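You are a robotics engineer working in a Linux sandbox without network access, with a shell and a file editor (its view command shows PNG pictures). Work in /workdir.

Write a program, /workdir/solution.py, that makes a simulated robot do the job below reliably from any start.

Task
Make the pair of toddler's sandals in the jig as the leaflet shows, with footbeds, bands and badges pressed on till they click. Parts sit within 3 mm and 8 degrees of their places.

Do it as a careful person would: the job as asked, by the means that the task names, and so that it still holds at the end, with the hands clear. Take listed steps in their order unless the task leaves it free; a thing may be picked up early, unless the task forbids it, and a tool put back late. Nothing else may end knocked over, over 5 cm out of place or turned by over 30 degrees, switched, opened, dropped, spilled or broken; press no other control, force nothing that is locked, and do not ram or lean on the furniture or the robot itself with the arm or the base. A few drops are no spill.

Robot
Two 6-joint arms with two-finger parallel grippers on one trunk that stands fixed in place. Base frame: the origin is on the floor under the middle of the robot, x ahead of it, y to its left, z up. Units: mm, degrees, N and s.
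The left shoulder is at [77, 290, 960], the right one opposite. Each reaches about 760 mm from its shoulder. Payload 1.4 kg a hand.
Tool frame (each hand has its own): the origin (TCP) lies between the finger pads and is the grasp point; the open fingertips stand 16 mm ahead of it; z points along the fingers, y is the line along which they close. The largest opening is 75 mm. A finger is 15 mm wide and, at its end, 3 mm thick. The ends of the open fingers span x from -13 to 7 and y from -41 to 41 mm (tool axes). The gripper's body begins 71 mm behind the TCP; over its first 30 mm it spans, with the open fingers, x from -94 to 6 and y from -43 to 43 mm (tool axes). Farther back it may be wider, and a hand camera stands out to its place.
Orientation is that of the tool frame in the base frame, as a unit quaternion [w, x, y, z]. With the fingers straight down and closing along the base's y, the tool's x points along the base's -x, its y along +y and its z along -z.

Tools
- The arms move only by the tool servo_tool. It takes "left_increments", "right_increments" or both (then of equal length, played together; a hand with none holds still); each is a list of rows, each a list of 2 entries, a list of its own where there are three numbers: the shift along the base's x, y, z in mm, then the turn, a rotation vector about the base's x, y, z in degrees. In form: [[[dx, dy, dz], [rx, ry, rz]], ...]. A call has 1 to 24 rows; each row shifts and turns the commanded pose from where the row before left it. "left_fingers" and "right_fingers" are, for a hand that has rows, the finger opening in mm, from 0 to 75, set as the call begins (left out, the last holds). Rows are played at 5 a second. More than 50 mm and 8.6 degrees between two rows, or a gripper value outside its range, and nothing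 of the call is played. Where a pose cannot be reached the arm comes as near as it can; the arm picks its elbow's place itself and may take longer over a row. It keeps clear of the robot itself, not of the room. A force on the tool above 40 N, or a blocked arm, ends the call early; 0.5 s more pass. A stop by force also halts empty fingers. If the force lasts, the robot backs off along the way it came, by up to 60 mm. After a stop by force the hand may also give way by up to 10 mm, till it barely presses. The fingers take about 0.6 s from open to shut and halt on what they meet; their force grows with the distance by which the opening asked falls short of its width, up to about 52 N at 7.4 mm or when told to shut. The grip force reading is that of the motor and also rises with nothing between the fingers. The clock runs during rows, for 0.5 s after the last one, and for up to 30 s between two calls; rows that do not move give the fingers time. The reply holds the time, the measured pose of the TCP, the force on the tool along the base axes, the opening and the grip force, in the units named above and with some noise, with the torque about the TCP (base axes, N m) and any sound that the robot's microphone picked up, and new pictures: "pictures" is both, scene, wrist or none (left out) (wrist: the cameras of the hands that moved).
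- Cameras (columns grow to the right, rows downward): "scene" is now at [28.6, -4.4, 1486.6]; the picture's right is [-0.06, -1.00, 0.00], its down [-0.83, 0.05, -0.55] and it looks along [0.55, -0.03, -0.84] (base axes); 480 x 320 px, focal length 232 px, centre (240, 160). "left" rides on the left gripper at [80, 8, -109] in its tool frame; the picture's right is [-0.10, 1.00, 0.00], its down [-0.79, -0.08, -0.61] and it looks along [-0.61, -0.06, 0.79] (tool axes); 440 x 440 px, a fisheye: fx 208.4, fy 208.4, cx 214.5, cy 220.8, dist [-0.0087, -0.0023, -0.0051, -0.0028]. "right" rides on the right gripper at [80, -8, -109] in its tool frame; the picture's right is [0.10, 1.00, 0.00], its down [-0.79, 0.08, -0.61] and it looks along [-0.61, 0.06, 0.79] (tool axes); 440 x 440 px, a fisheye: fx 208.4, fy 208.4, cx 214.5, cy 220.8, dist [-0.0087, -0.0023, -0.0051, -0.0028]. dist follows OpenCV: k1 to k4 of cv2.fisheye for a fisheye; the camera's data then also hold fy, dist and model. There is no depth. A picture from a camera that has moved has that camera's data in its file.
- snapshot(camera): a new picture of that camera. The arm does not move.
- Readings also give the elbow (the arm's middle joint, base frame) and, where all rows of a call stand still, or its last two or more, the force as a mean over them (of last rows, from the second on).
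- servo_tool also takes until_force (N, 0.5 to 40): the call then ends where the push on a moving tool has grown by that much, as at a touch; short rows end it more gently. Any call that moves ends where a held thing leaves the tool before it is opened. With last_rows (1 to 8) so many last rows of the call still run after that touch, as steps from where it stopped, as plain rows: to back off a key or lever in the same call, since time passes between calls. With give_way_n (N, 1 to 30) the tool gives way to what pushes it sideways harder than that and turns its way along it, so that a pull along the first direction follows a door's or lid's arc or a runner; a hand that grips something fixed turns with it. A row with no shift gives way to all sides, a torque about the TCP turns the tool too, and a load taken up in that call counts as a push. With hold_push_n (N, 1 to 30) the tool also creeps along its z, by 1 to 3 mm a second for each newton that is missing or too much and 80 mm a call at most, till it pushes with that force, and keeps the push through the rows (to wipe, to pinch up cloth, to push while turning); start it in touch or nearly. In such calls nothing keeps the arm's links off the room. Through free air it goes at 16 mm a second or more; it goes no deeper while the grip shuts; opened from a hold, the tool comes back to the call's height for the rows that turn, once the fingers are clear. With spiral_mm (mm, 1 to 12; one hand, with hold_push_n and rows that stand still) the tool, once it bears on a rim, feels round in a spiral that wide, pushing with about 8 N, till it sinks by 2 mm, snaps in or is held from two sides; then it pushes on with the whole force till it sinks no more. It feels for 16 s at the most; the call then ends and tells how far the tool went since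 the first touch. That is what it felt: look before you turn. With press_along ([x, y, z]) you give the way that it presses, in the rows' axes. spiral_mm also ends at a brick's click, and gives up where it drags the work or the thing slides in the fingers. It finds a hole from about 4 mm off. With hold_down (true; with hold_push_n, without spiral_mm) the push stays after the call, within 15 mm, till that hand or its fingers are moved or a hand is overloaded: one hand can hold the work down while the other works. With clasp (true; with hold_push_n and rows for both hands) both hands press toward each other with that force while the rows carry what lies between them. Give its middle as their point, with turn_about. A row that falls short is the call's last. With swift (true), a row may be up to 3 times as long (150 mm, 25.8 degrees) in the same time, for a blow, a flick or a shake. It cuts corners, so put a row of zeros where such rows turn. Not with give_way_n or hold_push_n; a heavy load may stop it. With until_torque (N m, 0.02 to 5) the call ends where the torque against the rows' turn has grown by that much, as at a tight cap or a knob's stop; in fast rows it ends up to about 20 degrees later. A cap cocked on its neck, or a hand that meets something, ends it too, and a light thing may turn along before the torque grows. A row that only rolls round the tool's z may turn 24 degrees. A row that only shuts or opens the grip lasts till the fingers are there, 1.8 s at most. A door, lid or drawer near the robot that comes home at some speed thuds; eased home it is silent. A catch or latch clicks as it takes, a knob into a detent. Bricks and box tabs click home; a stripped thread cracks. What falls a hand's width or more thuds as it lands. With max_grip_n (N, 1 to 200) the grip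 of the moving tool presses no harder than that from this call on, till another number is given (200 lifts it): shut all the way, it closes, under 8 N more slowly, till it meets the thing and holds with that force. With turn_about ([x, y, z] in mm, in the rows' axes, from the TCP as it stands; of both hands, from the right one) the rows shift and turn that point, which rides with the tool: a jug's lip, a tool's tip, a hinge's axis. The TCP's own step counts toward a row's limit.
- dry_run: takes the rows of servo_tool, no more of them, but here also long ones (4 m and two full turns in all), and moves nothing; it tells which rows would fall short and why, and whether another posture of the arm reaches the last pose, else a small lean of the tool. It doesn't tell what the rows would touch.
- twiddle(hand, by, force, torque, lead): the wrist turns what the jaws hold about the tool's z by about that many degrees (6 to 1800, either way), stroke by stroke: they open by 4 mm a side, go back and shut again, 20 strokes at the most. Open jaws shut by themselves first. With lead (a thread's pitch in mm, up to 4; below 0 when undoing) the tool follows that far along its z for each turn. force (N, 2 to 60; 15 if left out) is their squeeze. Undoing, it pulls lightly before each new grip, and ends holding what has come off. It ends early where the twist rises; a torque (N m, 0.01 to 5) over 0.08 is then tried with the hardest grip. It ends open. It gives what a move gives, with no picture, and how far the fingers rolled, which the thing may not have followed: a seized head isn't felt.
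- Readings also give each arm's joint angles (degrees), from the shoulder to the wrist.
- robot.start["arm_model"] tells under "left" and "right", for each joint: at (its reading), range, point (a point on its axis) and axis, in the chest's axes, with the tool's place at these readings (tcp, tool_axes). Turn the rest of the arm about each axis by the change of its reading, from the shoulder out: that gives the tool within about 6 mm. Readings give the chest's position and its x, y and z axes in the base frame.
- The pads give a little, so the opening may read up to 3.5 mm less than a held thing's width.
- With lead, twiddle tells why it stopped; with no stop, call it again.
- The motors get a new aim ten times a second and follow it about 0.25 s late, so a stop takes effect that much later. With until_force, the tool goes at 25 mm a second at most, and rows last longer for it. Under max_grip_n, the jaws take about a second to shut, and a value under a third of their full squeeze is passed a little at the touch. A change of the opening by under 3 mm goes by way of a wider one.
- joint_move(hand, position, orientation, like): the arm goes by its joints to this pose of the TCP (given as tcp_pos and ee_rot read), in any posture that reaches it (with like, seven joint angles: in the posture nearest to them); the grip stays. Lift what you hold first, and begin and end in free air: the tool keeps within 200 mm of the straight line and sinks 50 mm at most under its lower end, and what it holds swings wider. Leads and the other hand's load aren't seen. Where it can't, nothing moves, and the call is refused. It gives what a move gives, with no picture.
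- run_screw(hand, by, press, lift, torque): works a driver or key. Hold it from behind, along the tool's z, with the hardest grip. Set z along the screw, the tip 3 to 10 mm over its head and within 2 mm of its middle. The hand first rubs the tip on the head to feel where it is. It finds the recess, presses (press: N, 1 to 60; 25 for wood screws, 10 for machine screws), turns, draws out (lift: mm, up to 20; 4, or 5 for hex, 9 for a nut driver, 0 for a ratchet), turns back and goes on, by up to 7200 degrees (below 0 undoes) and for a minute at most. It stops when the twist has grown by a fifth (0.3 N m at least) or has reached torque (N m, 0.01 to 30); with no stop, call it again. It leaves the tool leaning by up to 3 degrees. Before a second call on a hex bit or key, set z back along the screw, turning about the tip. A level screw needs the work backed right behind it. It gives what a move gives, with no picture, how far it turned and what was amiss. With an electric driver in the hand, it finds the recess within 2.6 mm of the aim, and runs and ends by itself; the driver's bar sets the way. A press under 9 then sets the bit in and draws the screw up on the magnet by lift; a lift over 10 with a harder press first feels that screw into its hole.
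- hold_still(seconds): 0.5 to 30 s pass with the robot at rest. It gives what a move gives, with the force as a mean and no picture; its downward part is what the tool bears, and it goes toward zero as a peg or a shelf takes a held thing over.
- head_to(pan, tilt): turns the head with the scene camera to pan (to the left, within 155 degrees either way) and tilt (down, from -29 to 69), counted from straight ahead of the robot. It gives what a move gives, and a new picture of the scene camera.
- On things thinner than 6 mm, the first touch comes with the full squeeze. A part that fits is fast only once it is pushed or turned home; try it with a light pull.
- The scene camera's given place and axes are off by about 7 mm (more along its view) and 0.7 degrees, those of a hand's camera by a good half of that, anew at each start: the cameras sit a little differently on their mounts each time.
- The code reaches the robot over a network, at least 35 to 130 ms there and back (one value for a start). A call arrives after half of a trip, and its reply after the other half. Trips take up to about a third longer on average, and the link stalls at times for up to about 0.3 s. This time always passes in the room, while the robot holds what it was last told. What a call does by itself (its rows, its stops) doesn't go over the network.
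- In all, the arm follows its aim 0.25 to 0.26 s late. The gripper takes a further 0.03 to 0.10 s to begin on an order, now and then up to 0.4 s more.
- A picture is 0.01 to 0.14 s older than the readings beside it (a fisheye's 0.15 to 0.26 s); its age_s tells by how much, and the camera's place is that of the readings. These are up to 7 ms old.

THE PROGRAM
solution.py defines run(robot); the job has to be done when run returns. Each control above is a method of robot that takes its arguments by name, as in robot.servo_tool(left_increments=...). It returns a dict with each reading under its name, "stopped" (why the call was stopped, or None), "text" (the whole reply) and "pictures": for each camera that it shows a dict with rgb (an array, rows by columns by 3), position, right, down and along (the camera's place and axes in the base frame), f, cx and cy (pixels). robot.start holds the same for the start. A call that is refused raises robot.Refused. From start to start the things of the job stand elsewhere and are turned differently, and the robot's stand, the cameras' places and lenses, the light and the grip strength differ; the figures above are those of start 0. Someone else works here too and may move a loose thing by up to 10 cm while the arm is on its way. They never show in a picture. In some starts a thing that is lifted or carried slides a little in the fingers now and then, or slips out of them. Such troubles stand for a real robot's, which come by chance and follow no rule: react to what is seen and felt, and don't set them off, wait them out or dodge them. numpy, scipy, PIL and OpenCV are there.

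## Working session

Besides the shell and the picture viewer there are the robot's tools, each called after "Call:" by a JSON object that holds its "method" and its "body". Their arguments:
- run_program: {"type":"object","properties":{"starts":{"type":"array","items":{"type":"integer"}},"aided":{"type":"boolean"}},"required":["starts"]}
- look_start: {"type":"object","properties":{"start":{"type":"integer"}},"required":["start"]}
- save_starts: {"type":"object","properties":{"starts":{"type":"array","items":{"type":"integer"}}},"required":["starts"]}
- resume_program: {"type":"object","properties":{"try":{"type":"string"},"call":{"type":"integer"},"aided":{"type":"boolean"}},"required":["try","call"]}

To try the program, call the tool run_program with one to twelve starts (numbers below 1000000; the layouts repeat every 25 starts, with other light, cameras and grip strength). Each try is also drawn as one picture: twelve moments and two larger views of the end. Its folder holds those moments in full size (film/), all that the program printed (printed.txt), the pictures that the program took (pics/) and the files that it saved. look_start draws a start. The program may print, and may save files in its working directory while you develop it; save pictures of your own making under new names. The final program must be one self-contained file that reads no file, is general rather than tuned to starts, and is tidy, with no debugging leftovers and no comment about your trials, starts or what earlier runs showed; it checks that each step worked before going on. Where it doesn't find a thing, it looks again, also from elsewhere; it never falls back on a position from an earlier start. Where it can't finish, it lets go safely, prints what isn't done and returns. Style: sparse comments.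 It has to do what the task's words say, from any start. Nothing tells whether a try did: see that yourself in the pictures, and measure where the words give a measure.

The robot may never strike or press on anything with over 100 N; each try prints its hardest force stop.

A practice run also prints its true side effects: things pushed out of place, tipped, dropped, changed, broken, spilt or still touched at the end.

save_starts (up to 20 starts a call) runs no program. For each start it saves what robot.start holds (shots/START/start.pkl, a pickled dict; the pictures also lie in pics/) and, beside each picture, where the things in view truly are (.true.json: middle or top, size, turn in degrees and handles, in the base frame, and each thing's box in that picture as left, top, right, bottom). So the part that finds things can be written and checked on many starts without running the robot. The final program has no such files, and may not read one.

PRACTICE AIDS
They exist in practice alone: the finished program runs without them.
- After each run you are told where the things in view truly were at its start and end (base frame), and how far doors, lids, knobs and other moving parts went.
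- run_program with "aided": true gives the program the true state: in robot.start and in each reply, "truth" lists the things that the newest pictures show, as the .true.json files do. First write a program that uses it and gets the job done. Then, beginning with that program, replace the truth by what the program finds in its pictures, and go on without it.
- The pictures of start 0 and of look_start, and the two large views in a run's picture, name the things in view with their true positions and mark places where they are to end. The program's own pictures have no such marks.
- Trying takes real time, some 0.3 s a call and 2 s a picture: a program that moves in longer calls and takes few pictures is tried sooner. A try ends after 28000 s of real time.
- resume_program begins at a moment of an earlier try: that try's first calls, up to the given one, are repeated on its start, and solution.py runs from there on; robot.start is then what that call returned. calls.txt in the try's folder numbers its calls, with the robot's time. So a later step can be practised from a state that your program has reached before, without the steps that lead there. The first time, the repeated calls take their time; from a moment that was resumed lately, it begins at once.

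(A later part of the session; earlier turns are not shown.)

```bash
cd /workdir; cat src/f_bench.py src/g_plan.py
```

```text
# ---------------------------------------------------------------- the bench

WALL = 540.0
BADGE_SPACING = 61.0
Sighting = collections.namedtuple('Sighting', 'score shape T weight')


class Bench:
    """What is known about the jig and the things around it, and the looking that tells it."""

    def __init__(self, robot):
        self.robot, self.belief = robot, Belief()
        self.arms = [Arm(robot, self.belief, name) for name in ('left', 'right')]
        self.pieces, self.fixed, self.obstacles = [], [], {}
        self.vantages = itertools.cycle(((0, 0, 300), (40, -70, 260), (-30, 60, 240)))
        self.busy = self.jig = self.leaflet = None

    def park(self, arm):
        self.go(arm, arm.rest, width=75)

    def go(self, arm, T, **options):
        """Take the hand to T, round the leaflet; a load is carried low, a bare hand goes over everything."""
        load = put(arm.held.local(), arm.held.shape.samples[::4, :3]) if arm.held else np.zeros((0, 3))
        points = np.vstack([hand_points(round(arm.width) if arm.held else 75), load])
        things = self.things([arm.held])
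        top = max([put(where, shape.corners)[:, 2].max() for shape, where in things] + [TABLE + 65])

        def rise(P):
            placed = put(P, points)
            if not arm.held:
                return max(top + 25 - placed[:, 2].min(), 0)
            return 20 + (relief[tuple(np.clip(np.int32(placed[:, :2].T / 5 + 200), 0, 399))] - placed[:, 2]).max()

        relief = np.full((400, 400), TABLE)
        for shape, where in things if arm.held else ():
            corners = put(where, shape.corners)
            mask = cv2.fillConvexPoly(np.zeros((400, 400), np.uint8), cv2.convexHull(np.int32(corners[:, 1::-1] / 5 + 200)), 1)
            relief = np.maximum(relief, cv2.dilate(mask, cv2.getStructuringElement(cv2.MORPH_ELLIPSE, (11, 11))) * corners[:, 2].max())
        arm.travel(T, rise, lambda P: self.inside(put(P, points)) > 15, **options)

    def inside(self, points):
        """How far the points keep from the wall and the leaflet."""
        if self.jig is None:
            return np.inf
        return min(WALL - put(inv(self.jig), points)[:, 1].max(), LEAFLET.distance(self.leaflet, points) - 6)

    def use(self, arm):
        """Get the other arm out of the way."""
        if self.busy not in (None, arm):
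            self.park(self.busy)
        self.busy = arm

    def find_jig(self):
        for pan in (None, 0, 25, -25):
            reply = self.robot.snapshot(camera='scene') if pan is None else self.robot.head_to(pan=pan, tilt=58)
            rgb = reply['pictures']['scene']['rgb'] + 1.0
            view = View(reply['pictures']['scene'], np.median(rgb / rgb.sum(axis=2, keepdims=True), axis=(0, 1)))
            score, T = self.match_plate(view, [], at(490, 0, TABLE), 450)
            if score > 0.7:
                return self.set_jig(T, view)
        raise Trouble('the jig is not in sight')

    def match_plate(self, view, solids, near, within):
        found = [match_blob(view, blob, PLATE, EYE, TABLE, solids) for blob in view.blobs('wood') if blob.sum() > 600]
        found = [(score, at(*T[:3, 3], wrap(heading(T), 180))) for score, T in found]
        return max((item for item in found if size(gap(near, item[1]) * (1, 1, 0, 0, 0, within / 20)) < within),
                   key=lambda item: item[0], default=(0, EYE))

    def set_jig(self, T, view):
        self.jig = T
        self.fixed = [Part(self.belief, 'jig', PLATE, T)]
        self.fixed += [Part(self.belief, 'rim', rim_shape(side), T @ at(SEAT_X, side * SEAT_Y, PLATE_HEIGHT))
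                       for side in (1, -1)]
        self.pieces = parts_list(self.belief, self.fixed[0])
        self.obstacles = {NEXT_JOB: T}
        for arm in self.arms:
            arm.pivot = T
        self.arms[0].rest = hand_pose((270, min(T[1, 3] + WALL - 130, 480), 1020), 10, 8)
        # The leaflet's stand is what hides the bench behind the jig.
        grid = np.mgrid[0:view.light.shape[1]:2, 0:view.light.shape[0]:2].reshape(2, -1).T
        x, y = put(inv(T), view.on_level(grid, TABLE))[:, :2].T
        grid = grid[(x > 120) & (x < 340) & (np.abs(y) < 330)]
        rays, seen = view.rays(grid), view.like('table')[grid[:, 1], grid[:, 0]] < 0.5
        p = climb(lambda p: overlap(LEAFLET.blocks(T @ at(p[0], p[1], 0, p[2]), view.T[:3, 3], rays), seen),
                  np.array([255.0, 0, 0]), (2, 3, 0.6), (4,) * 7 + (2, 2, 2, 1, 1, 1))[1]
        self.leaflet = T @ at(p[0], p[1], 0, p[2])

    def viewpoint(self, arm, point, distance, swing, lean, roll=0.0):
        """A tool pose whose camera has the point in clear view, below the fingers."""
        back = np.array([0.24, 0, -0.97]) * distance - (80, 0, -109)
        return hand_pose(point, arm.bearing(point) + swing, lean, roll) @ pose(back)

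    def calibrate(self, arm):
        """Learn the camera's mount from the fingers and the arm's errors from views of the jig."""
        self.use(arm)
        centre = put(self.jig, (-10, 0, PLATE_HEIGHT))
        views = [self.viewpoint(arm, centre, *choice) for choice in itertools.product(
            (280, 240), (0, -35, 35, -70, 70), (5, 15, 25, 35, 45), (0, -12, 12))]
        views = [T for T in views if T[2, 3] > TABLE + 115 and self.room(T, 75, []) > 40]
        for k in range(6):
            ranked = sorted(views, key=lambda T: 8 * T[2, 2] - arm.doubt(T)) if k else views
            self.go(arm, next(T for T in ranked if arm.reaches(T, 10)))
            view = arm.snapshot()
            if k < 2:
                track(arm, view, [], reaches=(12, 10, 8, 6, 4, 3, 2, 2), fingers=True)
            if k == 0:
                score, T = self.match_plate(view, arm.solids(), self.jig, 90)
                if score > 0.6:
                    self.belief.x[arm.stand] += gap(T, self.jig)
            track(arm, view, self.fixed[:1], self.fixed, reaches=(24, 18, 12, 8, 6, 4, 3, 2))
            track(arm, view, self.fixed[1:], fingers=k > 1)

    def known(self):
        return [piece for piece in self.pieces if piece.base is not None]

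    def things(self, ignore):
        return [(p.shape, p.pose()) for p in self.known() + self.fixed[:1] if p not in ignore] + list(self.obstacles.items())

    def room(self, T, width, things):
        """How far a hand at T keeps from the wall, the leaflet, the bench and the things on it."""
        points = put(T, hand_points(round(width)))
        gaps = [self.inside(points), points[hand_points(round(width))[:, 2] < -30, 2].min() - TABLE]
        return min(gaps + [shape.distance(where, points) for shape, where in things
                           if size(put(where, shape.middle) - T[:3, 3]) < 170 + shape.radius])

    def space(self, shape, T, things):
        """How far a shape that lies at T keeps from the things around it and from the bench's edges."""
        def outline(shape, T):
            return put(T, shape.samples[::3, :3]) * (1, 1, 0) + (0, 0, TABLE + 5)

        points = outline(shape, T)
        x, y, _ = put(inv(self.jig), points).T
        gaps = [self.inside(points), x.min() + 240, 510 - y.max()]
        for other, where in things:
            if size(put(where, other.middle) - T[:3, 3]) < other.radius + shape.radius + 50:
                gaps += [other.distance(where, points), shape.distance(T, outline(other, where))]
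        return min(gaps)

    def look_at(self, point, distance, arm=None):
        """Bring a camera to where it sees the point well; returns that arm and the view."""
        near = sorted(self.arms, key=lambda a: abs(point[1] - 300 * a.side) - 150 * (a is self.busy))
        for arm in [arm] if arm else near:
            for farther, lean, swing in itertools.product((0, 50, 110), (8, 16, 24, 32, 40, 48), (0, -25, 25, -50, 50)):
                T = self.viewpoint(arm, point, distance + farther, swing, lean)
                if arm.reaches(T, 8) and T[2, 3] > TABLE + 75 and self.room(T, 75, self.things([])) > 20:
                    self.use(arm)
                    self.go(arm, T, width=75)
                    return arm, arm.snapshot()
        raise Trouble('no camera gets a view of that place')

    def on_bench(self, point):
        x, y, _ = put(inv(self.jig), point)
        return -260 < x < 300 and -610 < y < 530 and LEAFLET.distance(self.leaflet, [point]) > -5

    def sightings(self, arm, view, shapes, near=None, within=np.inf):
        """For each blob in the view that no known piece explains, the shapes that it may be."""
        found, solids, eye = [], arm.solids(), view.T[:3, 3]
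        for colour in sorted({shape.colour for shape in shapes}):
            known = [(p.shape, p.pose()) for p in self.known() if p.shape.colour == colour]
            for blob in view.blobs(colour):
                pixels = np.argwhere(blob)[:, ::-1]
                point = view.on_level(pixels.mean(axis=0), TABLE + 15)
                area = len(pixels) * (size(point - eye) / view.focal[0]) ** 2
                if not self.on_bench(point) or (near is not None and size(point[:2] - near[:2]) > within):
                    continue
                if hidden(eye, view.rays(pixels[::len(pixels) // 60 + 1]), np.inf, known).mean() > 0.3:
                    continue
                for shape in shapes:
                    if shape.colour == colour and 0.2 < area / shape.radius ** 2 < 5:
                        score, T = match_blob(view, blob, shape, EYE, TABLE + shape.floor, solids)
                        rays = put(T, shape.corners) - eye
                        shown = np.mean(view.shows(view.project(eye + rays)) & ~hidden(eye, rays, 1, solids))
                        if score > 0.4:
                            found.append(Sighting(score, shape, T, shown ** 3 * (350 / size(T[:3, 3] - eye)) ** 2))
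        return found

    def survey(self):
        """Look over the whole bench and give each missing piece the blob that fits it best."""
        found, wanted = [], [piece for piece in self.pieces if piece.base is None]
        dx, dy, distance = next(self.vantages)
        for y, x in ((380, -130), (380, 110), (170, 110), (130, -130), (-130, -130), (-170, 110), (-390, 110), (-390, -130)):
            arm, view = self.look_at(put(self.jig, (x + dx, y + dy, 0)), distance)
            found += self.sightings(arm, view, {piece.shape for piece in wanted})
        places = []
        for item in sorted(found, key=lambda item: -item.weight * item.score ** 6):
            same = [place for place in places if place[0].shape.colour == item.shape.colour
                    and size(place[0].T[:2, 3] - item.T[:2, 3]) < 14 + 0.45 * item.shape.radius]
            same[0].append(item) if same else places.append([item])
        flowers = [place[0].T[:2, 3] for place in places if place[0].shape.colour == 'purple']
        offers = []
        for (k, place), piece in itertools.product(enumerate(places), wanted):
            items = [item for item in place if item.shape is piece.shape]
            if items:
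                T = items[0].T
                weights = np.array([item.weight * item.score ** 4 for item in items])
                score = weights @ [item.score for item in items] / (weights.sum() + 0.02)
                if piece.shape.floor:
                    # The badges stand side by side in their holder.
                    score += 0.3 * any(abs(size(T[:2, 3] - flower) - BADGE_SPACING) < 9 for flower in flowers)
                offers.append((score + 2e-5 * piece.side * put(inv(self.jig), T[:3, 3])[1], k, piece, T))
        taken = set()
        for score, k, piece, T in sorted(offers, key=lambda offer: -offer[0]):
            if score > 0.45 and not {k, piece} & taken:
                taken |= {k, piece}
                self.sight(piece, T)
                say('survey', piece.name, score, T[:3, 3], heading(T))
        badges = [piece.centre() for piece in self.known() if piece.shape.floor]
        if len(badges) == 2 and HOLDER not in self.obstacles:
            self.obstacles[HOLDER] = at(*np.mean(badges, axis=0)[:2], TABLE, heading(self.jig))

    def sight(self, piece, T):
        if piece.shape.floor:
            T = at(*T[:3, 3], heading(self.jig))
        piece.locate(T, (6, 6, 0.2, 0.1, 0.1, 8 * bool(piece.shape.period)))
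        piece.ground = TABLE + (HOLDER.height if piece.shape.floor else 0)

    def resight(self, arm, view, piece):
        """Look for a missing piece near where it was."""
        found = self.sightings(arm, view, [piece.shape], piece.last_seen, 190)
        best = max(found, key=lambda item: item.score * item.weight ** 0.1, default=None)
        say('resight', piece.name, [(round(item.score, 2), round(item.weight, 2), item.T[:3, 3]) for item in found])
        if best and best.score > 0.56 and best.weight > 0.3:
            self.sight(piece, best.T)

    def find(self, piece):
        if piece.last_seen is not None:
            self.resight(*self.look_at(piece.last_seen, 280), piece)
        if piece.base is None:
            self.survey()
        if piece.base is None:
            raise Trouble(f'the {piece.name} is not in sight')

    def tint(self, arm, view, piece):
        """How much of a piece the view shows, and how much of that has its colour."""
        points = put(piece.pose(), (piece.shape.samples[::2, :3] - piece.shape.middle) * 0.85 + piece.shape.middle)
        pixels, eye = view.project(points), view.T[:3, 3]
        solids = arm.solids() + [(p.shape, p.pose()) for p in self.known() if p is not piece]
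        shown = view.shows(pixels) & ~hidden(eye, points - eye, 1, solids)
        return shown.mean(), sample(view.like(piece.shape.colour), pixels[shown]).mean() if shown.any() else 0.0

    def notice(self, arm, view):
        """Keep up with loose pieces that someone has moved."""
        for piece in [p for p in self.known() if not p.done and not p.holder and size(p.centre() - view.T[:3, 3]) < 300]:
            shown, tint = self.tint(arm, view, piece)
            if shown > 0.7 and tint < 0.08:
                say('gone', piece.name)
                piece.lose()
                self.resight(arm, view, piece)

    def tell_apart(self, arm, view, piece):
        """Swap the places of two like-coloured pieces if this one is in truth the other."""
        for other in self.pieces:
            if other.shape.colour == piece.shape.colour and other is not piece and not other.done:
                here, piece.base = piece.base, None
                found = self.sightings(arm, view, [piece.shape, other.shape], here[:3, 3], 45)
                piece.base = here
                say('apart', piece.name, [(item.shape is piece.shape, round(item.score, 3)) for item in found])
                best = max(found, key=lambda item: item.score + 0.015 * (item.shape is piece.shape), default=None)
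                if best and best.shape is other.shape and best.score > 0.75 and not piece.swapped:
                    piece.lose() if other.base is None else self.sight(piece, other.pose())
                    self.sight(other, best.T)
                    piece.swapped = True
                    raise Trouble(f'that is the {other.name}')

    def fitted(self, arm, view, piece):
        """The share of the piece's edges that the last fit found; none where its colour is missing."""
        return (piece.share or 0.0) * (self.tint(arm, view, piece)[1] > 0.15)

    def confirm(self, arm, view, piece):
        """Fit a loose piece to the view, where it is believed to lie or else where its colour shows."""
        for least in (0.6 if piece.shape.small else 0.72, 0.5):
            saved = self.belief.save()
            parts = [piece] + self.fixed[:int(size(piece.centre()[:2] - self.jig[:2, 3]) < 260)]
            track(arm, view, parts, self.known() + self.fixed, (9, 6, 4, 3, 2, 2))
            say('confirm', piece.name, piece.share or 0, piece.centre(), 'tint', self.tint(arm, view, piece)[1])
            if self.fitted(arm, view, piece) > least:
                return
            self.belief.restore(saved)
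            piece.lose()
            if least > 0.5:
                self.resight(arm, view, piece)
            if piece.base is None:
                raise Trouble(f'the {piece.name} is not where it was')

    def refit(self, arm, view, piece, sigma):
        """Fit a piece that may have slid up or down and shifted by about sigma."""
        others = [p for p in self.known() if p.done or not piece.holder]
        saved, back = self.belief.save(), (arm.tool() if piece.holder else EYE)[:3, :3].T
        up, right = np.r_[back @ UP, 0, 0, 0], np.r_[0, 0, 0, back @ view.T[:3, 0]]
        # A piece that stays put in the hand looks the same each time, so only its first picture counts.
        seen = piece.share is not None
        track(arm, view, [piece], others, (3, 2, 2))
        share = self.fitted(arm, view, piece)
        best = share + 0.1, share, saved if seen else self.belief.save(), None
        for shift, pitch in itertools.product((0, -3.5, 3.5, -7, 7), (0,) if piece.shape.small else (0, -9, 9)):
            if best[0] > 0.9 + 0.1 * (shift == pitch == 0):
                break
            self.belief.restore(saved)
            # The outline of a small piece tells next to nothing of its distance and its tilt.
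            noise = np.minimum(sigma, (0.7, 0.7, 0.7, 0.5, 0.5, 9)) if piece.shape.small else sigma
            self.belief.loosen(piece.cells, np.vstack([np.diag(noise), 2.5 * up]))
            self.belief.x[piece.cells] += up * shift + right * pitch
            track(arm, view, [piece], others, (7, 4, 3, 2))
            share = self.fitted(arm, view, piece)
            best = max(best, (share, share, self.belief.save(), (shift, pitch)), key=lambda fit: fit[0])
        piece.share = best[1]
        self.belief.restore(best[2])
        say('refit', piece.name, best[1], best[3], self.belief.x[piece.cells])

    def examine(self, piece):
        arm, view = self.look_at(piece.centre(), 190)
        if not piece.shape.small:
            self.tell_apart(arm, view, piece)
        self.confirm(arm, view, piece)
        self.notice(arm, view)


# ---------------------------------------------------------------- planning

def awkwardness(point):
    """How far a place is from where either arm works best."""
    return abs(np.hypot(point[0] - 60, abs(point[1]) - 300) - 385)


class Planner(Bench):
    """Chooses arms, grasps and spots."""
    margin = 5.0

    def cost(self, arm, T, width, things, margin=None):
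        """How awkward it is to have the hand at T; infinite where it cannot be there."""
        margin = margin or self.margin
        if size(T[:2, 3] - self.arms[arm.side > 0].rest[:2, 3]) < 260 + 2 * margin:
            return np.inf
        if not (arm.reaches(T, margin) and arm.reaches(lifted(T, 55), margin)):
            return np.inf
        room = self.room(T, width, things)
        q, span = arm.joints(T)
        return np.inf if room < margin / 4 - 0.5 else 6 / np.clip(room, 0.5, 12) + (q[5] / 110) ** 2 + max(span - 480, 0) / 30

    def cheapest(self, arm, piece, where, G, width, things, margin=None):
        """The least cost of holding the piece at a place with the tool at G, and the twin pose that has it."""
        return min(((self.cost(arm, where @ twin @ G, width, things, margin), twin) for twin in piece.shape.twins()),
                   key=lambda item: item[0])

    def around(self, piece):
        """What the hand must keep clear of at the piece."""
        things = self.things(piece.stack() if size(piece.pose()[:3, 3] - piece.goal()[:3, 3]) < 25 else [piece])
        return [thing for thing in things if thing[0] is not HOLDER or not piece.shape.floor]

    def holds(self, piece, where, things, choices=None):
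        """The costs of the arms and grasps that can have the piece at a place."""
        costs = {(arm, grasp): self.cheapest(arm, piece, where, grasp.T, grasp.opening, things)[0] + grasp.cost
                 for arm, grasp in choices or itertools.product(self.arms, piece.grasps)}
        return {choice: cost for choice, cost in costs.items() if cost < np.inf}

    def spots(self, piece):
        """Free places on the bench where the piece can lie, the handiest first."""
        here, things = piece.centre()[:2], self.things([piece])
        places = [here] + [put(self.jig, (x, y, 0))[:2] for x in range(-200, 161, 20) for y in range(-460, 461, 20)]
        places.sort(key=lambda p: size(p - here) / 4 + size(p - self.jig[:2, 3]) / 4 + awkwardness(p))
        for least, stride in ((16, 2), (8, 1)):
            for place, yaw in itertools.product(places[::stride], range(0, piece.shape.period or 1, 20)):
                spot = at(*place, TABLE, yaw) @ pose(-piece.shape.middle * (1, 1, 0))
                if awkwardness(place) < 170 and self.space(piece.shape, spot, things) > least:
                    yield spot

    def plan(self, piece):
        """An arm and a grasp for the piece, and a spot where it must be taken anew, if any."""
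        takes = self.holds(piece, piece.pose(), self.around(piece))
        gives = self.holds(piece, piece.goal(), self.things(piece.stack()),
                           [(arm, grasp) for arm in self.arms for grasp in piece.grasps if grasp.final])
        plans = [(takes[choice] + gives[choice], *choice, None) for choice in takes if choice in gives]
        # A badge cannot stand on the bench.
        if takes and gives and min([plan[0] for plan in plans], default=np.inf) > 9 and not piece.shape.floor:
            choices = sorted(takes, key=takes.get)[:8] + sorted(gives, key=gives.get)[:5]
            for spot in self.spots(piece):
                costs = self.holds(piece, spot, self.things([piece]), choices)
                first = [(takes[choice] + costs[choice], *choice) for choice in costs if choice in takes]
                second = [gives[choice] + costs[choice] for choice in costs if choice in gives]
                if first and second:
                    cost, arm, grasp = min(first, key=lambda item: item[0])
                    plans.append((cost + min(second) + 3, arm, grasp, spot))
                if len(plans) > 8:
                    break
        return min(plans, key=lambda plan: plan[0], default=[None])[1:]

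    def pointing(self, point, things, way=STILL[:3], yaw=None):
        """The cost, arm and pose that put the shut fingertips on a point and draw them along a way."""
        best = np.inf, None, None
        for arm, lean, spin in itertools.product(self.arms, (8, 22, 35, 45, 52, 58, 63), (0, 90, -90)):
            for swing in (0, -45, 45, -90, 90) if yaw is None else [wrap(yaw - arm.bearing(point))]:
                penalty = lean / 25 + abs(swing) / 60 + abs(spin) / 90
                if penalty < best[0]:
                    T = hand_pose(point, arm.bearing(point) + swing, lean) @ pose((0, 0, -TIP), (0, 0, spin))
                    T = lifted(T, point[2] - put(T, TIP_CORNERS)[:, 2].min())
                    cost = penalty + self.cost(arm, T, 0, things, 3)
                    for share in (1, 0.5):
                        cost += cost < best[0] and self.cost(arm, pose(way * share) @ T, 0, things, 9) / 2
                    best = min(best, (cost, arm, T), key=lambda item: item[0])
        return best

    def strokes(self, piece):
        """Points to hook the piece at, ways to draw it, where it ends then and the yaw that the hand needs."""
        things, start = self.things([piece]), piece.pose()
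        least = min(8, self.space(piece.shape, start, things) - 1)
        for (x, y, radius), side, turn in itertools.product(piece.hooks, range(0, 360, 20), (0, -30, 30)):
            ray = put(at(x, y, piece.shape.height - 5, side), lattice((radius, radius * 1.4 + 8, 12), (0, 0, 1), (0, 0, 1)))
            point = next((p for p in ray if not radius or piece.shape.distance(EYE, [p]) > 7), None)
            if point is None or turn and radius < 20:
                continue
            yaw, end = heading(start) + side + turn, start
            step = put(at(0, 0, 0, yaw), (-10, 0, 0))
            for count in range(1, 10 if radius else 13):
                end = dragged(end, point if radius else (x, y, 0), piece.shape.middle, piece.shape.radius / 2, step)
                if self.space(piece.shape, end, things) < least:
                    break
                if count % 3 == 0:
                    yield put(start, point), step * (count + 1.2), end, yaw if radius else None

    def plan_drag(self, piece):
        """An arm, its pose at the piece and a way that draw the piece to where a hand can take it."""
        things, choices = self.things([piece]), []
        for point, way, end, yaw in sorted(self.strokes(piece), key=lambda stroke: awkwardness(stroke[2][:2, 3])):
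            cost, arm, T = self.pointing(point, things, way, yaw)
            if arm:
                takes = self.holds(piece, end, things)
                ease = min(takes.values()) - min(len(takes), 8) if takes else 20
                choices.append((ease + awkwardness(end[:2, 3]) / 30 + cost / 2 + size(way) / 100, arm, T, way, end))
            if len(choices) > 25:
                break
        return min(choices, key=lambda choice: choice[0], default=[None])[1:]

    def plan_room(self, piece):
        """A neighbour that is in the piece's way, an arm and a grasp for it, and a spot to move it to."""
        loose = [p for p in self.known() if p is not piece and not p.done and not p.shape.floor]
        for other in sorted(loose, key=lambda p: size(p.centre() - piece.centre()) + p.shape.radius)[:7]:
            here, other.base = other.base, None
            plan = self.plan(piece)
            other.base = here
            takes = plan and self.holds(other, other.pose(), self.around(other))
            for spot in self.spots(other) if takes else ():
                if min(size(spot[:2, 3] - T[:2, 3]) for T in (piece.pose(), plan[2]) if T is not None) > 170:
                    costs = self.holds(other, spot, self.things([other]), takes)
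                    if costs and min(costs.values()) < 3:
                        return other, *min(costs, key=lambda choice: costs[choice] + takes[choice]), spot
        return None
```

```bash
cd /workdir; cat src/h_work.py; cat exp.py sol_dev.py lg.sh
```

```text
# ---------------------------------------------------------------- the work

HOVER = 22.0
IN_HAND = (0.6, 0.25, 0.6, 0.5, 0.6, 0.5)
SLIDE = (2.5, 0.3, 2.5, 0.5, 4, 0.5)
SEATED = (0.5, 0.5, 0.4, 0.2, 0.2, 0.5)
ATTEMPTS = 18


class Worker(Planner):
    """Picks the pieces, sets them in their places and presses them home."""

    def clicks(self):
        return sum(arm.clicks for arm in self.arms)

    def approach(self, arm, piece, G, height, width):
        """Bring the hand over a loose piece and look that it is still there."""
        T = piece.pose() @ G
        self.use(arm)
        self.go(arm, lifted(T, height), width=width)
        view = arm.snapshot()
        if not piece.shape.small:
            self.tell_apart(arm, view, piece)
        self.check_place(arm, view, piece)
        self.notice(arm, view)
        if self.cost(arm, piece.pose() @ G, width, self.around(piece), 1) == np.inf:
            raise Trouble(f'the {piece.name} needs another grasp')

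    def check_place(self, arm, view, piece):
        before = piece.pose()
        self.confirm(arm, view, piece)
        # Of the poses that look alike, keep the one that the grasp was chosen for.
        piece.base = piece.base @ min(piece.shape.twins(), key=lambda twin: size(gap(before, piece.pose() @ twin)[3:]))
        moved = gap(before, piece.pose())
        if size(moved[:3]) > 20 or size(moved[3:]) > 20:
            raise Trouble(f'the {piece.name} has been moved')

    def pick(self, piece, arm, grasp):
        G = self.cheapest(arm, piece, piece.pose(), grasp.T, grasp.opening, self.around(piece))[1] @ grasp.T
        above = piece.shape.height - grasp.tips

        def sink(height):
            if arm.move(lifted(piece.pose() @ G, height), until_force=14):
                raise Trouble(f'the fingers met something beside the {piece.name}')

        self.approach(arm, piece, G, above + HOVER, grasp.opening)
        sink(above + 5)
        if piece.shape.small and piece.ground and grasp.lean < 47:
            # A picture tells little about how far off a small thing is, so the fingertips feel for the bench.
            if arm.feel_down(arm.tips() - piece.ground + 24):
                say('touch', arm.tips() - piece.ground)
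                if abs(arm.tips() - piece.ground) > 7:
                    raise Trouble(f'the fingers met something beside the {piece.name}')
                self.belief.measure(lambda x: arm.tips(x) - piece.ground, 0.35)
            self.check_place(arm, arm.snapshot(), piece)
        else:
            self.check_place(arm, arm.snapshot(), piece)
            arm.settle(lifted(piece.pose() @ G, above + 4), 1.2)
            sink(0)
        arm.settle(piece.pose() @ G, 0.9)
        arm.play([STILL], width=0)
        say('grip', arm.width, grasp.width, gap(arm.tool(), piece.pose() @ G))
        if not -5 < arm.width - grasp.width < 3:
            arm.play([STILL], width=grasp.opening)
            piece.lose()
            raise Trouble(f'the fingers missed the {piece.name}')
        # The pads centre the piece and square it up; it keeps its place along them.
        off = gap(pose(PINCH), inv(arm.tool()) @ piece.pose() @ G @ pose(PINCH)) * (1, 0, 1, 0, 1, 0)
        piece.locate(nudge(pose(PINCH), off) @ pose(-PINCH) @ inv(G), IN_HAND, arm)
        arm.held, arm.holding, arm.grasp = piece, arm.width, piece.base
        arm.shift((0, 0, 22))
        self.check_hold(arm)

    def check_hold(self, arm):
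        piece = arm.held
        if piece and arm.width < arm.holding - 7:
            piece.lose()
            arm.held = None
            raise Trouble(f'the {piece.name} slipped out')

    def watch(self, arm, reaches=(5, 4, 3, 2, 2)):
        """Look at the held piece and at the work under it."""
        self.check_hold(arm)
        view = arm.snapshot()
        if arm.held:
            self.refit(arm, view, arm.held, SLIDE)
        parts = self.fixed + [p for p in self.pieces if p.done and not (p.shape.small or p.covered)]
        track(arm, view, parts, self.known(), reaches)
        say('watch', {p.name: p.share and round(float(p.share), 2) for p in parts}, self.belief.x[arm.local])
        return view

    def release(self, arm):
        piece = arm.held
        arm.unload()
        piece.locate(piece.pose(), (1.5, 1.5, 1.5, 2, 2, 2))
        arm.held = None
        arm.play([STILL], width=arm.width + 14)
        arm.shift((0, 0, put(piece.pose(), piece.shape.corners)[:, 2].max() + 16 - arm.tips()))

    def set_down(self, piece, spots):
        """Lay the held piece on the first of the spots that is free and within reach."""
        arm = piece.holder
        for spot in spots:
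            def cheapest():
                return self.cheapest(arm, piece, spot, inv(piece.local()), min(arm.width + 14, 75), self.things([piece]), 2)

            if cheapest()[0] == np.inf:
                continue
            where = spot @ cheapest()[1]
            self.go(arm, lifted(where, 25) @ inv(piece.local()))
            self.notice(arm, self.watch(arm))
            if self.space(piece.shape, where, self.things([piece])) > 5 and cheapest()[0] < np.inf:
                arm.move(lifted(where, 6) @ inv(piece.local()), until_force=14)
                self.check_hold(arm)
                arm.feel_down(32)
                self.release(arm)
                return self.sight(piece, at(*piece.pose()[:2, 3], TABLE, heading(piece.pose())))
        piece.locate(arm.grasp, IN_HAND, arm)
        raise Trouble(f'there is no free spot for the {piece.name}')

    def drag(self, piece, arm, T, way, end):
        G = inv(piece.pose()) @ T
        say('drag', piece.name, arm.name, way, end[:3, 3], heading(end), arm.joints(piece.pose() @ G)[0])
        self.approach(arm, piece, G, 34, 0)
        arm.settle(lifted(piece.pose() @ G, 12), 1.0)
        arm.feel_down(13)
        arm.shift(way - (0, 0, 2), pace=5, until_force=18)
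        say('dragged', arm.force, arm.tips())
        arm.shift((0, 0, 35))
        piece.lose()
        piece.last_seen = put(end, piece.shape.middle)

    def insert(self, piece):
        arm, clicks = piece.holder, self.clicks()

        def watch(*reaches):
            self.watch(arm, *reaches)
            if piece.share < 0.45:
                raise Trouble(f'the {piece.name} sits badly in the fingers')

        def cheapest():
            cost, twin = self.cheapest(arm, piece, piece.goal(), inv(piece.local()), min(arm.width + 14, 75),
                                       self.things(piece.stack()), 1)
            if cost == np.inf:
                raise Trouble(f'the {piece.name} cannot be put in as it is held')
            return twin

        def target(height):
            return lifted(piece.goal() @ twin, height) @ inv(piece.local())

        def proud():
            """How far its highest corner stands above where it belongs."""
            corners = piece.shape.corners
            return (put(piece.pose(), corners) - put(piece.goal() @ twin, corners))[:, 2].max()

        def home():
            self.check_hold(arm)
            if not piece.clicks and (proud() > 2 or not piece.shape.small):
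                watch()
            say('   miss', gap(piece.goal() @ twin, piece.pose()), proud(), arm.force, self.clicks() - clicks)
            return self.clicks() > clicks if piece.clicks else proud() < 2.8

        def twist(angle):
            arm.push(14, [np.array([0, 0, 0, 0, 0, angle * k / 3]) for k in (1, 1, 1, -1, -1, -1)])

        def centre():
            arm.settle(target(piece.entry + 3), 0.8, point=piece.local()[:3, 3])

        efforts = [lambda: arm.feel_down(proud() + 18, stray=2),
                   lambda: arm.push(16 if piece.clicks else 8, [STILL], spiral_mm=3)]
        if not piece.shape.small:
            efforts += [lambda: twist(2.5), lambda: twist(-2.5)]
        twin = cheapest()
        self.go(arm, target(piece.entry + HOVER))
        watch((9, 6, 4, 3, 2, 2))
        for _ in range(4):
            twin = cheapest()
            arm.move(target(piece.entry + 6), until_force=14)
            watch()
            shown = piece.support.share or 0
            centre()
            say('   near', gap(piece.goal() @ twin, piece.pose()))
            for effort in efforts:
                if size(gap(piece.goal(), piece.pose())[:2]) > 2 and proud() > piece.entry - 3:
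                    arm.unload()
                    centre()
                effort()
                if home():
                    return self.release(arm)
            if proud() < max(piece.entry - 5, piece.entry / 2) and size(gap(piece.goal(), piece.pose())[:2]) < 2.5:
                return self.release(arm)
            arm.unload()
            arm.shift((0, 0, piece.entry + 8))
            watch()
            if shown > 0.6 and (piece.support.share or 0) < 0.3:
                # It sticks in its support and has lifted that along.
                say('STUCK')
                arm.feel_down(piece.entry + 26)
                return self.release(arm)
        raise Trouble(f'the {piece.name} does not go in')

    def inspect(self, arm, piece):
        """Whether the piece is seen to sit in its place."""
        for part in piece.stack()[1:-1]:
            self.belief.loosen(part.cells, (0.4, 0.4, 0.1, 0, 0, 0.25))
        piece.done = False
        view = self.watch(arm)
        piece.locate(piece.goal(), SEATED)
        self.refit(arm, view, piece, (2, 2, 2, 3, 3, 3 * bool(piece.shape.period)))
        off = size(put(piece.pose(), piece.shape.corners) - put(piece.goal(), piece.shape.corners)).max()
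        say('inspect', piece.name, piece.share, off, gap(piece.goal(), piece.pose()))
        piece.ground = None
        if piece.share < 0.5:
            piece.lose()
            raise Trouble(f'the {piece.name} is not in its place')
        return off < 3

    def press(self, piece):
        """Push a piece home with the shut fingertips; returns the arm that did."""
        clicks, things = self.clicks(), self.things(piece.stack())
        for pad in piece.pads:
            _, arm, T = self.pointing(put(piece.pose(), pad), things)
            if arm:
                G = inv(piece.pose()) @ T
                self.use(arm)
                self.go(arm, lifted(T, 20), width=0)
                self.watch(arm)
                arm.settle(lifted(piece.pose() @ G, 5), 1.0)
                arm.feel_down(28)
                for options in ({'force': 18}, {'force': 25, 'spiral_mm': 2}) if piece.clicks else ({'force': 6, 'spiral_mm': 2},):
                    if self.clicks() == clicks:
                        arm.push(**options)
                say('pressed', piece.name, arm.force, self.clicks() - clicks)
                arm.unload()
                arm.shift((0, 0, 30), width=0)
                arm.play([STILL], width=60)
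                if self.clicks() > clicks or not piece.clicks:
                    return

    def fasten(self, last):
        """Press pieces again till each that should have clicked has, and none has come undone."""
        pieces = [p for p in self.pieces[::-1] if p.clicks and (p.done or p is last)]
        for piece in sorted(pieces, key=lambda p: p.side != last.side):
            if self.clicks() < len(pieces):
                self.press(piece)
        self.arms[0].clicks -= max(self.clicks() - len(pieces), 0)
        return self.clicks() == len(pieces)

    def fetch(self, piece):
        """Take the piece up, or make it easier to take."""
        if piece.base is None:
            self.find(piece)
        for self.margin in (5, 2.5, 1.2):
            plan = self.plan(piece)
            if not plan and self.margin == 5:
                self.examine(piece)
                plan = self.plan(piece)
            plan = (piece, *plan) if plan else self.plan_room(piece)
            if plan:
                piece, arm, grasp, spot = plan
                say('plan', piece.name, arm.name, grasp.lean, grasp.width, self.margin, spot is not None and (spot[:3, 3], heading(spot)))
                self.pick(piece, arm, grasp)
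                return spot is None or self.set_down(piece, [spot])
            stroke = self.plan_drag(piece)
            if stroke:
                return self.drag(piece, *stroke)
        raise Trouble(f'the {piece.name} is out of reach')

    def advance(self, piece):
        """Take the next step that brings the piece nearer to its place."""
        for arm in self.arms:
            if arm.held and not (arm.held is piece and piece.shape.floor):
                self.set_down(arm.held, self.spots(arm.held))
        if not piece.holder and not self.fetch(piece):
            return
        self.insert(piece)
        if piece.clicks:
            piece.locate(piece.goal(), SEATED)
            fast = self.fasten(piece)
            self.inspect(self.busy, piece)
        else:
            fast = self.inspect(self.busy, piece)
            if not fast and not piece.shape.small:
                self.press(piece)
                fast = self.inspect(self.busy, piece)
        piece.done = fast
        if fast and piece.shape.colour == 'blue':
            piece.support.covered = True

    def recover(self):
        """Get the hands off the work."""
        for arm in self.arms:
            try:
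                self.check_hold(arm)
                if arm.tips() < TABLE + 80:
                    arm.unload()
                    arm.shift((0, 0, 30))
            except Trouble as trouble:
                print(trouble)

    def persist(self, step, *details):
        """Take a step till it returns something true, getting clear after each trouble."""
        for _ in range(ATTEMPTS):
            try:
                if step(*details):
                    return
            except Trouble as trouble:
                print(trouble)
                self.recover()
        raise Trouble('that step keeps failing')

    def fit(self, piece):
        self.persist(lambda: self.advance(piece) or piece.done)

    def prepare(self):
        steps = [functools.partial(self.park, arm) for arm in self.arms] + [self.find_jig]
        steps += [functools.partial(step, arm) for step in (self.park, self.calibrate) for arm in self.arms[::-1]]
        for step in steps + [self.survey]:
            self.persist(lambda: step() or True)

    def finish(self):
        """Let go of whatever is still held and take both hands away."""
        self.recover()
        for arm in sorted(self.arms, key=lambda arm: arm is not self.busy):
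            for step in (lambda: arm.held and self.set_down(arm.held, self.spots(arm.held)),
                         lambda: arm.held and arm.feel_down(arm.tips() - TABLE + 20),
                         lambda: arm.held and self.release(arm), lambda: self.park(arm)):
                try:
                    step()
                except Trouble as trouble:
                    print(trouble)


def run(robot):
    worker = Worker(robot)
    try:
        worker.prepare()
        for piece in worker.pieces:
            worker.fit(piece)
    except (Trouble, robot.Refused) as trouble:
        print(trouble)
    worker.finish()
    left = [piece.name for piece in worker.pieces if not piece.done]
    print('Not fitted: ' + (', '.join(left) or 'everything') if left or not worker.pieces else 'Both sandals are made.')


def say(*words):
    print(*(round(float(w), 2) if isinstance(w, float) else w for w in words))
import sys; sys.path.insert(0,'/workdir')
from dbg import *
import traceback,contextlib,rec
def refresh(W):
    for p in W.fixed:p.share=None
    for p,q in zip(W.pieces,parts_list(Belief(),W.fixed[0])):
        for k,v in vars(q).items():
            if k in('shape','seat','entry','grasps','pads','hooks','clicks') or not hasattr(p,k):setattr(p,k,v)
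def harness(body):
  def run(robot):
    r=Logged(robot)
    with open('out.txt','w',buffering=1) as f,contextlib.redirect_stdout(f):
      try:
        print('began',time.strftime('%H:%M:%S'),os.getcwd())
        rec.install(core,'cases.pk',lambda:r.n+r.base)
        if robot.start.get('time_s',1)>0:
            path=open('/workdir/resume.txt').read().strip();r.base=int(path[-8:-4]);W=load('/workdir/'+path,r);print('== checkpoint',r.base);refresh(W)
        else:
            W=Worker(r);W.prepare()
        body(W,r)
      except Exception:traceback.print_exc(file=f)
      finally:r.save();print('ended',time.strftime('%H:%M:%S'),'cpu',time.process_time())
  return run
import sys; sys.path.insert(0,'/workdir')
from exp import *
@harness
def run(W,r):
    try:
        for p in W.pieces:
            if not p.done:dump(W,r,p.name);W.fit(p)
    except Trouble as e:print('GAVE UP',e)
    dump(W,r,'end');W.finish()
# lg.sh run_start [tail] : condensed log
grep -v -E "^(watch|refit|confirm|survey|apart|touch|grip|inspect|   #.*force$|   near|   miss|resight)" runs/${1/_/_start}/out.txt | cut -c1-${3:-150} | uniq -c | tail -${2:-12}
```

```bash
cd /workdir; cut -c1-420 runs/026_start163/printed.txt | grep -v "^truth\|'name':" | head -60; cat solution.py | head -60; cat dbg.py | head -120
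```

```text
feel 705.6 [520.9, -108.0, 806.4] [0.121, 0.006, 0.992, 0.016] [4.6, 1.6, 2.6] [0.01, 0.12, 0.04] snap stopped in row 14 (right hand): the force on the tool changed by as much as was asked; the commanded pose now lies on the row's line, as far along as the tool got []
spiral 722.8 [520.1, -108.0, 804.4] [0.134, 0.006, 0.991, 0.019] [4.8, 2.2, 10.4] [-0.14, 0.27, -0.06] pop None []
time_s: 722.8
left_tcp_pos: [264.1, 343.4, 1023.2]
left_ee_rot: [0.032, -0.118, 0.992, -0.013]
left_force: [0.1, 0.4, -0.5]
left_mean force: [0.09, -0.08, 0.06]
left_torque: [0.01, 0.0, 0.04]
left_width: 75.1
left_gripper_force: 0.1
left_joint angles: [-13.6, -6.7, 0.0, 100.6, 82.6, 88.1, 0.0]
left_elbow: [50.0, 297.1, 1222.0]
right_tcp_pos: [520.1, -108.0, 804.4]
right_ee_rot: [0.134, 0.006, 0.991, 0.019]
right_force: [4.8, 2.2, 10.4]
right_mean force: [-0.01, -0.06, 9.25]
right_torque: [-0.14, 0.27, -0.06]
right_width: 67.5
right_gripper_force: 59.5
right_joint angles: [22.0, 53.6, 0.0, 66.1, 45.2, 93.8, 22.2]
right_elbow: [275.0, -212.9, 1117.1]
right joints allow a turn about the tool's z of: [90.0, -140.0]
the right tool went since the first touch: [0.3, -0.1, -0.4]
chest position: [-0.0, -0.1, 960.2]
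chest axes: [[1.0, 0.0, 0.0002], [0.0, 1.0, 0.0], [-0.0002, 0.0, 1.0]]
head pan, tilt: [-0.3, 59.9]
heard: pop
stops so far: 1, the hardest at 50 N
relax 725.0 [519.8, -108.3, 803.9] [0.134, 0.007, 0.991, 0.019] [-3.2, -1.5, 8.4] [-0.05, -0.18, -0.02] None None []
time_s: 725.0
left_tcp_pos: [264.1, 343.4, 1023.2]
left_ee_rot: [0.032, -0.118, 0.992, -0.013]
left_force: [0.5, 0.3, 0.1]
left_mean force: [-0.22, 0.18, -0.03]
left_torque: [0.01, -0.02, 0.0]
left_width: 75.1
left_gripper_force: 0.1
left_joint angles: [-13.6, -6.7, 0.0, 100.6, 82.6, 88.1, 0.0]
left_elbow: [50.0, 297.1, 1222.0]
right_tcp_pos: [519.8, -108.3, 803.9]
right_ee_rot: [0.134, 0.007, 0.991, 0.019]
right_force: [-3.2, -1.5, 8.4]
right_mean force: [1.36, 0.45, 9.24]
right_torque: [-0.05, -0.18, -0.02]
right_width: 67.5
right_gripper_force: 60.1
right_joint angles: [21.9, 53.5, 0.0, 66.3, 45.1, 93.7, 22.2]
right_elbow: [275.0, -212.9, 1117.1]
right joints allow a turn about the tool's z of: [90.0, -140.0]
chest position: [-0.0, -0.1, 960.2]
chest axes: [[1.0, 0.0, 0.0002], [0.0, 1.0, 0.0], [-0.0002, 0.0, 1.0]]
head pan, tilt: [-0.3, 59.9]
stops so far: 1, the hardest at 50 N
relax 727.2 [519.8, -108.3, 803.9] [0.134, 0.007, 0.991, 0.019] [-2.0, -1.4, 8.6] [-0.07, -0.14, 0.01] None None []
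open 729.2 [521.1, -108.4, 806.0] [0.137, 0.007, 0.99, 0.019] [-0.2, -0.4, 0.4] [-0.01, 0.0, 0.01] None None []
up 730.5 [513.1, -110.8, 825.4] [0.116, 0.005, 0.993, 0.014] [-0.8, -1.0, -1.1] [-0.04, -0.04, -0.01] None None []
import numpy as np
def run(robot):
    Z=[[0,0,0],[0,0,0]]
    def go(tag,rows,full=False,**k):
        o=robot.servo_tool(right_increments=rows,**k)
        print(tag,o['time_s'],o['right_tcp_pos'],o['right_ee_rot'],o['right_force'],o['right_torque'],o.get('heard'),o['stopped'],[k for k in o if 'comm' in k]);
        if full:print(o['text'])
        return o
    go('feel',[[[0,0,-1.5],[0,0,0]]]*20,until_force=6)
    go('spiral',[Z],True,hold_push_n=9,press_along=[0,0,-1],spiral_mm=3)
    print(robot.dry_run(right_increments=[Z]))
    print(robot.dry_run(right_increments=[[[500,0,0],[0,0,0]]]))
    go('relax',[Z]*8,True,give_way_n=1)
    go('relax',[Z]*8,give_way_n=1)
    go('open',[Z],right_fingers=75)
    go('up',[[[0,0,15],[0,0,0]]]*2+[Z]*2)
import sys,pickle,time
sys.path.insert(0,'/workdir')
import core
from core import *
from PIL import Image
np.set_printoptions(precision=2,suppress=True,linewidth=190)
def tile(ims,cols,out='/workdir/v/a.png'):
    h=max(i.shape[0] for i in ims);w=max(i.shape[1] for i in ims)
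    W=np.zeros((h*((len(ims)+cols-1)//cols),w*min(cols,len(ims)),3),np.uint8)
    for k,i in enumerate(ims): W[(k//cols)*h:(k//cols)*h+i.shape[0],(k%cols)*w:(k%cols)*w+i.shape[1]]=i
    Image.fromarray(W).save(out)
def overlay(arm,view,parts,k=2,fingers=False,others=()):
    im=cv2.resize(np.uint8(np.clip(view.image,0,255)),None,fx=k,fy=k,interpolation=cv2.INTER_CUBIC)
    E=[(p.shape.colour,p.pose(),visible_edges(view,p.shape,p.pose(),arm.solids()+[(o.shape,o.pose()) for o in (*parts,*others) if o is not p and o.name!='jig'])) for p in parts]
    if fingers:E.append(('dark',arm.tool(),finger_edges(arm.width)))
    for c,T,(P,D,O,S,W) in E:
        if len(P)<2:continue
        uv,n=view.normals(put(T,P),D@T[:3,:3].T,O@T[:3,:3].T);d,f=view.seek_edges(uv,n,2,c,S)
        for u,nn,dd,ff in zip(uv,n,d,f):
            a=((u+.5)*k-.5)*8
            cv2.circle(im,tuple(np.int32(a)),7,(0,255,0) if ff else (255,0,255),-1,cv2.LINE_AA,3)
            if ff and abs(dd)>.35:cv2.line(im,tuple(np.int32(a)),tuple(np.int32(a+nn*dd*k*8*3)),(255,0,0),1,cv2.LINE_AA,3)
    return im[::-1,::-1]
class Fake:
    def __init__(s,start):s.start=start
    def snapshot(s,camera):return s.start
class Logged:
    """wraps the robot, keeps every call"""
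    def __init__(s,r):s.base=0;s.r=r;s.start=r.start;s.Refused=r.Refused;s.n=0;s.f=open('log.pk','wb');pickle.dump(('start',{},r.start),s.f)
    def __getattr__(s,n):
        def f(**k):
            o=getattr(s.r,n)(**k);s.n+=1;pickle.dump((n,k,o),s.f);s.f.flush()
            ex=[l for l in o['text'].split('\n') if not l.startswith(('left_','right_','time_s','chest','head pan','left joints allow','right joints allow','pictures','stops so'))]
            if ex and n!='snapshot':print("   #",s.n+s.base,*[e.replace('the force on the tool changed by as much as was asked','force').split('; the commanded')[0][:300] for e in ex])
            return o
        return f
    def save(s):s.f.close()
def truth_of(o):
    return {(t['name'],tuple(t['centre'])):t for t in o.get('truth',[])}
def report(B,start):
    sys.path.insert(0,'/workdir');from tab import things
    T=things(start%25);b=[t['centre'] for t in T if 'star' in t['name']][0];J=at(b[0]+176,b[1]+30.6,740)
    for p in B.pieces:
        if p.base is None:print(p.name,'NOT FOUND');continue
        M=J@inv(B.jig)@p.pose();c=put(M,p.shape.middle);key=p.name.split()[-1]
        C=[t for t in T if key in t['name'] and (key!='band' or p.shape.colour in t['name'] and p.name.split()[1] in t['name']) and (key not in('sole','footbed') or p.name.split()[0] in t['name']) and (key!='badge' or p.name.split()[1] in t['name'])]
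        if not C:print(p.name,c,'no truth');continue
        t=min(C,key=lambda t:size(c-t['centre']));print(f'{p.name:20s} {p.score:.2f}',c-t['centre'],round(wrap(heading(M)-t['yaw']-90,p.shape.period or 1),1))
class Replay:
    def __init__(s,L):s.L=L;s.start=L[0][2];s.i=0;s.Refused=RuntimeError
    def __getattr__(s,n):
        def f(**k):
            s.i+=1
            if s.i>=len(s.L):raise EOFError
            assert s.L[s.i][0]==n,(s.i,n,s.L[s.i][0]);return s.L[s.i][2]
        return f
import io,os,glob
def dump(W,r,tag):
    """checkpoint for resume_program"""
    class P(pickle.Pickler):
        def persistent_id(s,o):
            if o is r:return 'robot'
            for n in ('NEXT_JOB','PLATE','HOLDER','LEAFLET','MODULE','SQUEAKER','CUSHION','EYE'):
                if o is getattr(core,n):return n
    n=r.n+r.base
    with open(f'ck_{n:04d}.pkl','wb') as f:P(f).dump(W)
    print(f'== checkpoint {n} {tag}')
def load(path,r):
    class U(pickle.Unpickler):
        def persistent_load(s,k):return r if k=='robot' else getattr(core,k)
    return U(open(path,'rb')).load()
def wire(view,items,k=4,half=70,centre=None):
    im=cv2.resize(np.uint8(np.clip(view.image,0,255)),None,fx=k,fy=k,interpolation=cv2.INTER_CUBIC)
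    for P,c in items:
        for u in view.project(P):
            if np.all(np.abs(u)<1000):cv2.circle(im,tuple(np.int32(((u+.5)*k-.5)*8)),6,c,-1,cv2.LINE_AA,3)
    im=im[::-1,::-1];c=np.int32((439-view.project(centre))*k) if centre is not None else np.array([222,225])*k
    c=np.clip(c,half*k,(440-half)*k)
    return np.ascontiguousarray(im[c[1]-half*k:c[1]+half*k,c[0]-half*k:c[0]+half*k])
def scene_wire(W,arm,view,k=4,half=70):
    items=[(put(arm.tool(),finger_edges(arm.width)[0]),(0,255,255))]
    for p in W.known()+W.fixed:
        if size(p.centre()-arm.tool()[:3,3])<170:
            E=visible_edges(view,p.shape,p.pose(),arm.solids()+[(o.shape,o.pose()) for o in W.known() if o is not p])
            if len(E[0]):items.append((put(p.pose(),E[0]),(255,255,0) if p.holder else (255,0,255)))
    return wire(view,items,k,half)
def read_log(run):
    import re
    d=glob.glob(f'/workdir/runs/{run}*' if '_' not in run else f'/workdir/runs/{run}'.replace('_','_start') if 'start' not in run else f'/workdir/runs/{run}')[0]
    if os.path.exists(d+'/log.pkl'):L=pickle.load(open(d+'/log.pkl','rb'))
    else:
        L=[];f=open(d+'/log.pk','rb')
        try:
            while 1:L.append(pickle.load(f))
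        except (EOFError,pickle.UnpicklingError):pass
    read_log.dir=d
    return L,int(re.search(r'checkpoint (\d+)',open(d+'/out.txt').read())[1]) if L[0][2].get('time_s',1)>0 else 0
def replay(run,ck,until,show=(),k=4,half=70,cols=3,step=None):
    """re-run the present code on a log from a checkpoint; overlays at the listed calls"""
    import re
    L,base=read_log(run);d=read_log.dir
    ims=[];last={}
    class R(Replay):
        def __getattr__(s,n):
            f=Replay.__getattr__(s,n)
            def g(**kw):
                if s.i+base in show and last:
                    im=scene_wire(W,last['arm'],last['view'],k,half);cv2.putText(im,str(s.i+base),(4,18),0,.6,(255,255,0),2);ims.append(im)
                if s.i+base>=until:raise EOFError
                return f(**kw)
            return g
    r=R(L);r.i=ck-base
    W=load(f'{d}/ck_{ck:04d}.pkl',r) if ck else Worker(r)
    snap=Arm.snapshot
    def spy(a):
        v=snap(a);last.update(arm=a,view=v);return v
    Arm.snapshot=spy
    try:
        if step:step(W)
        else:
```

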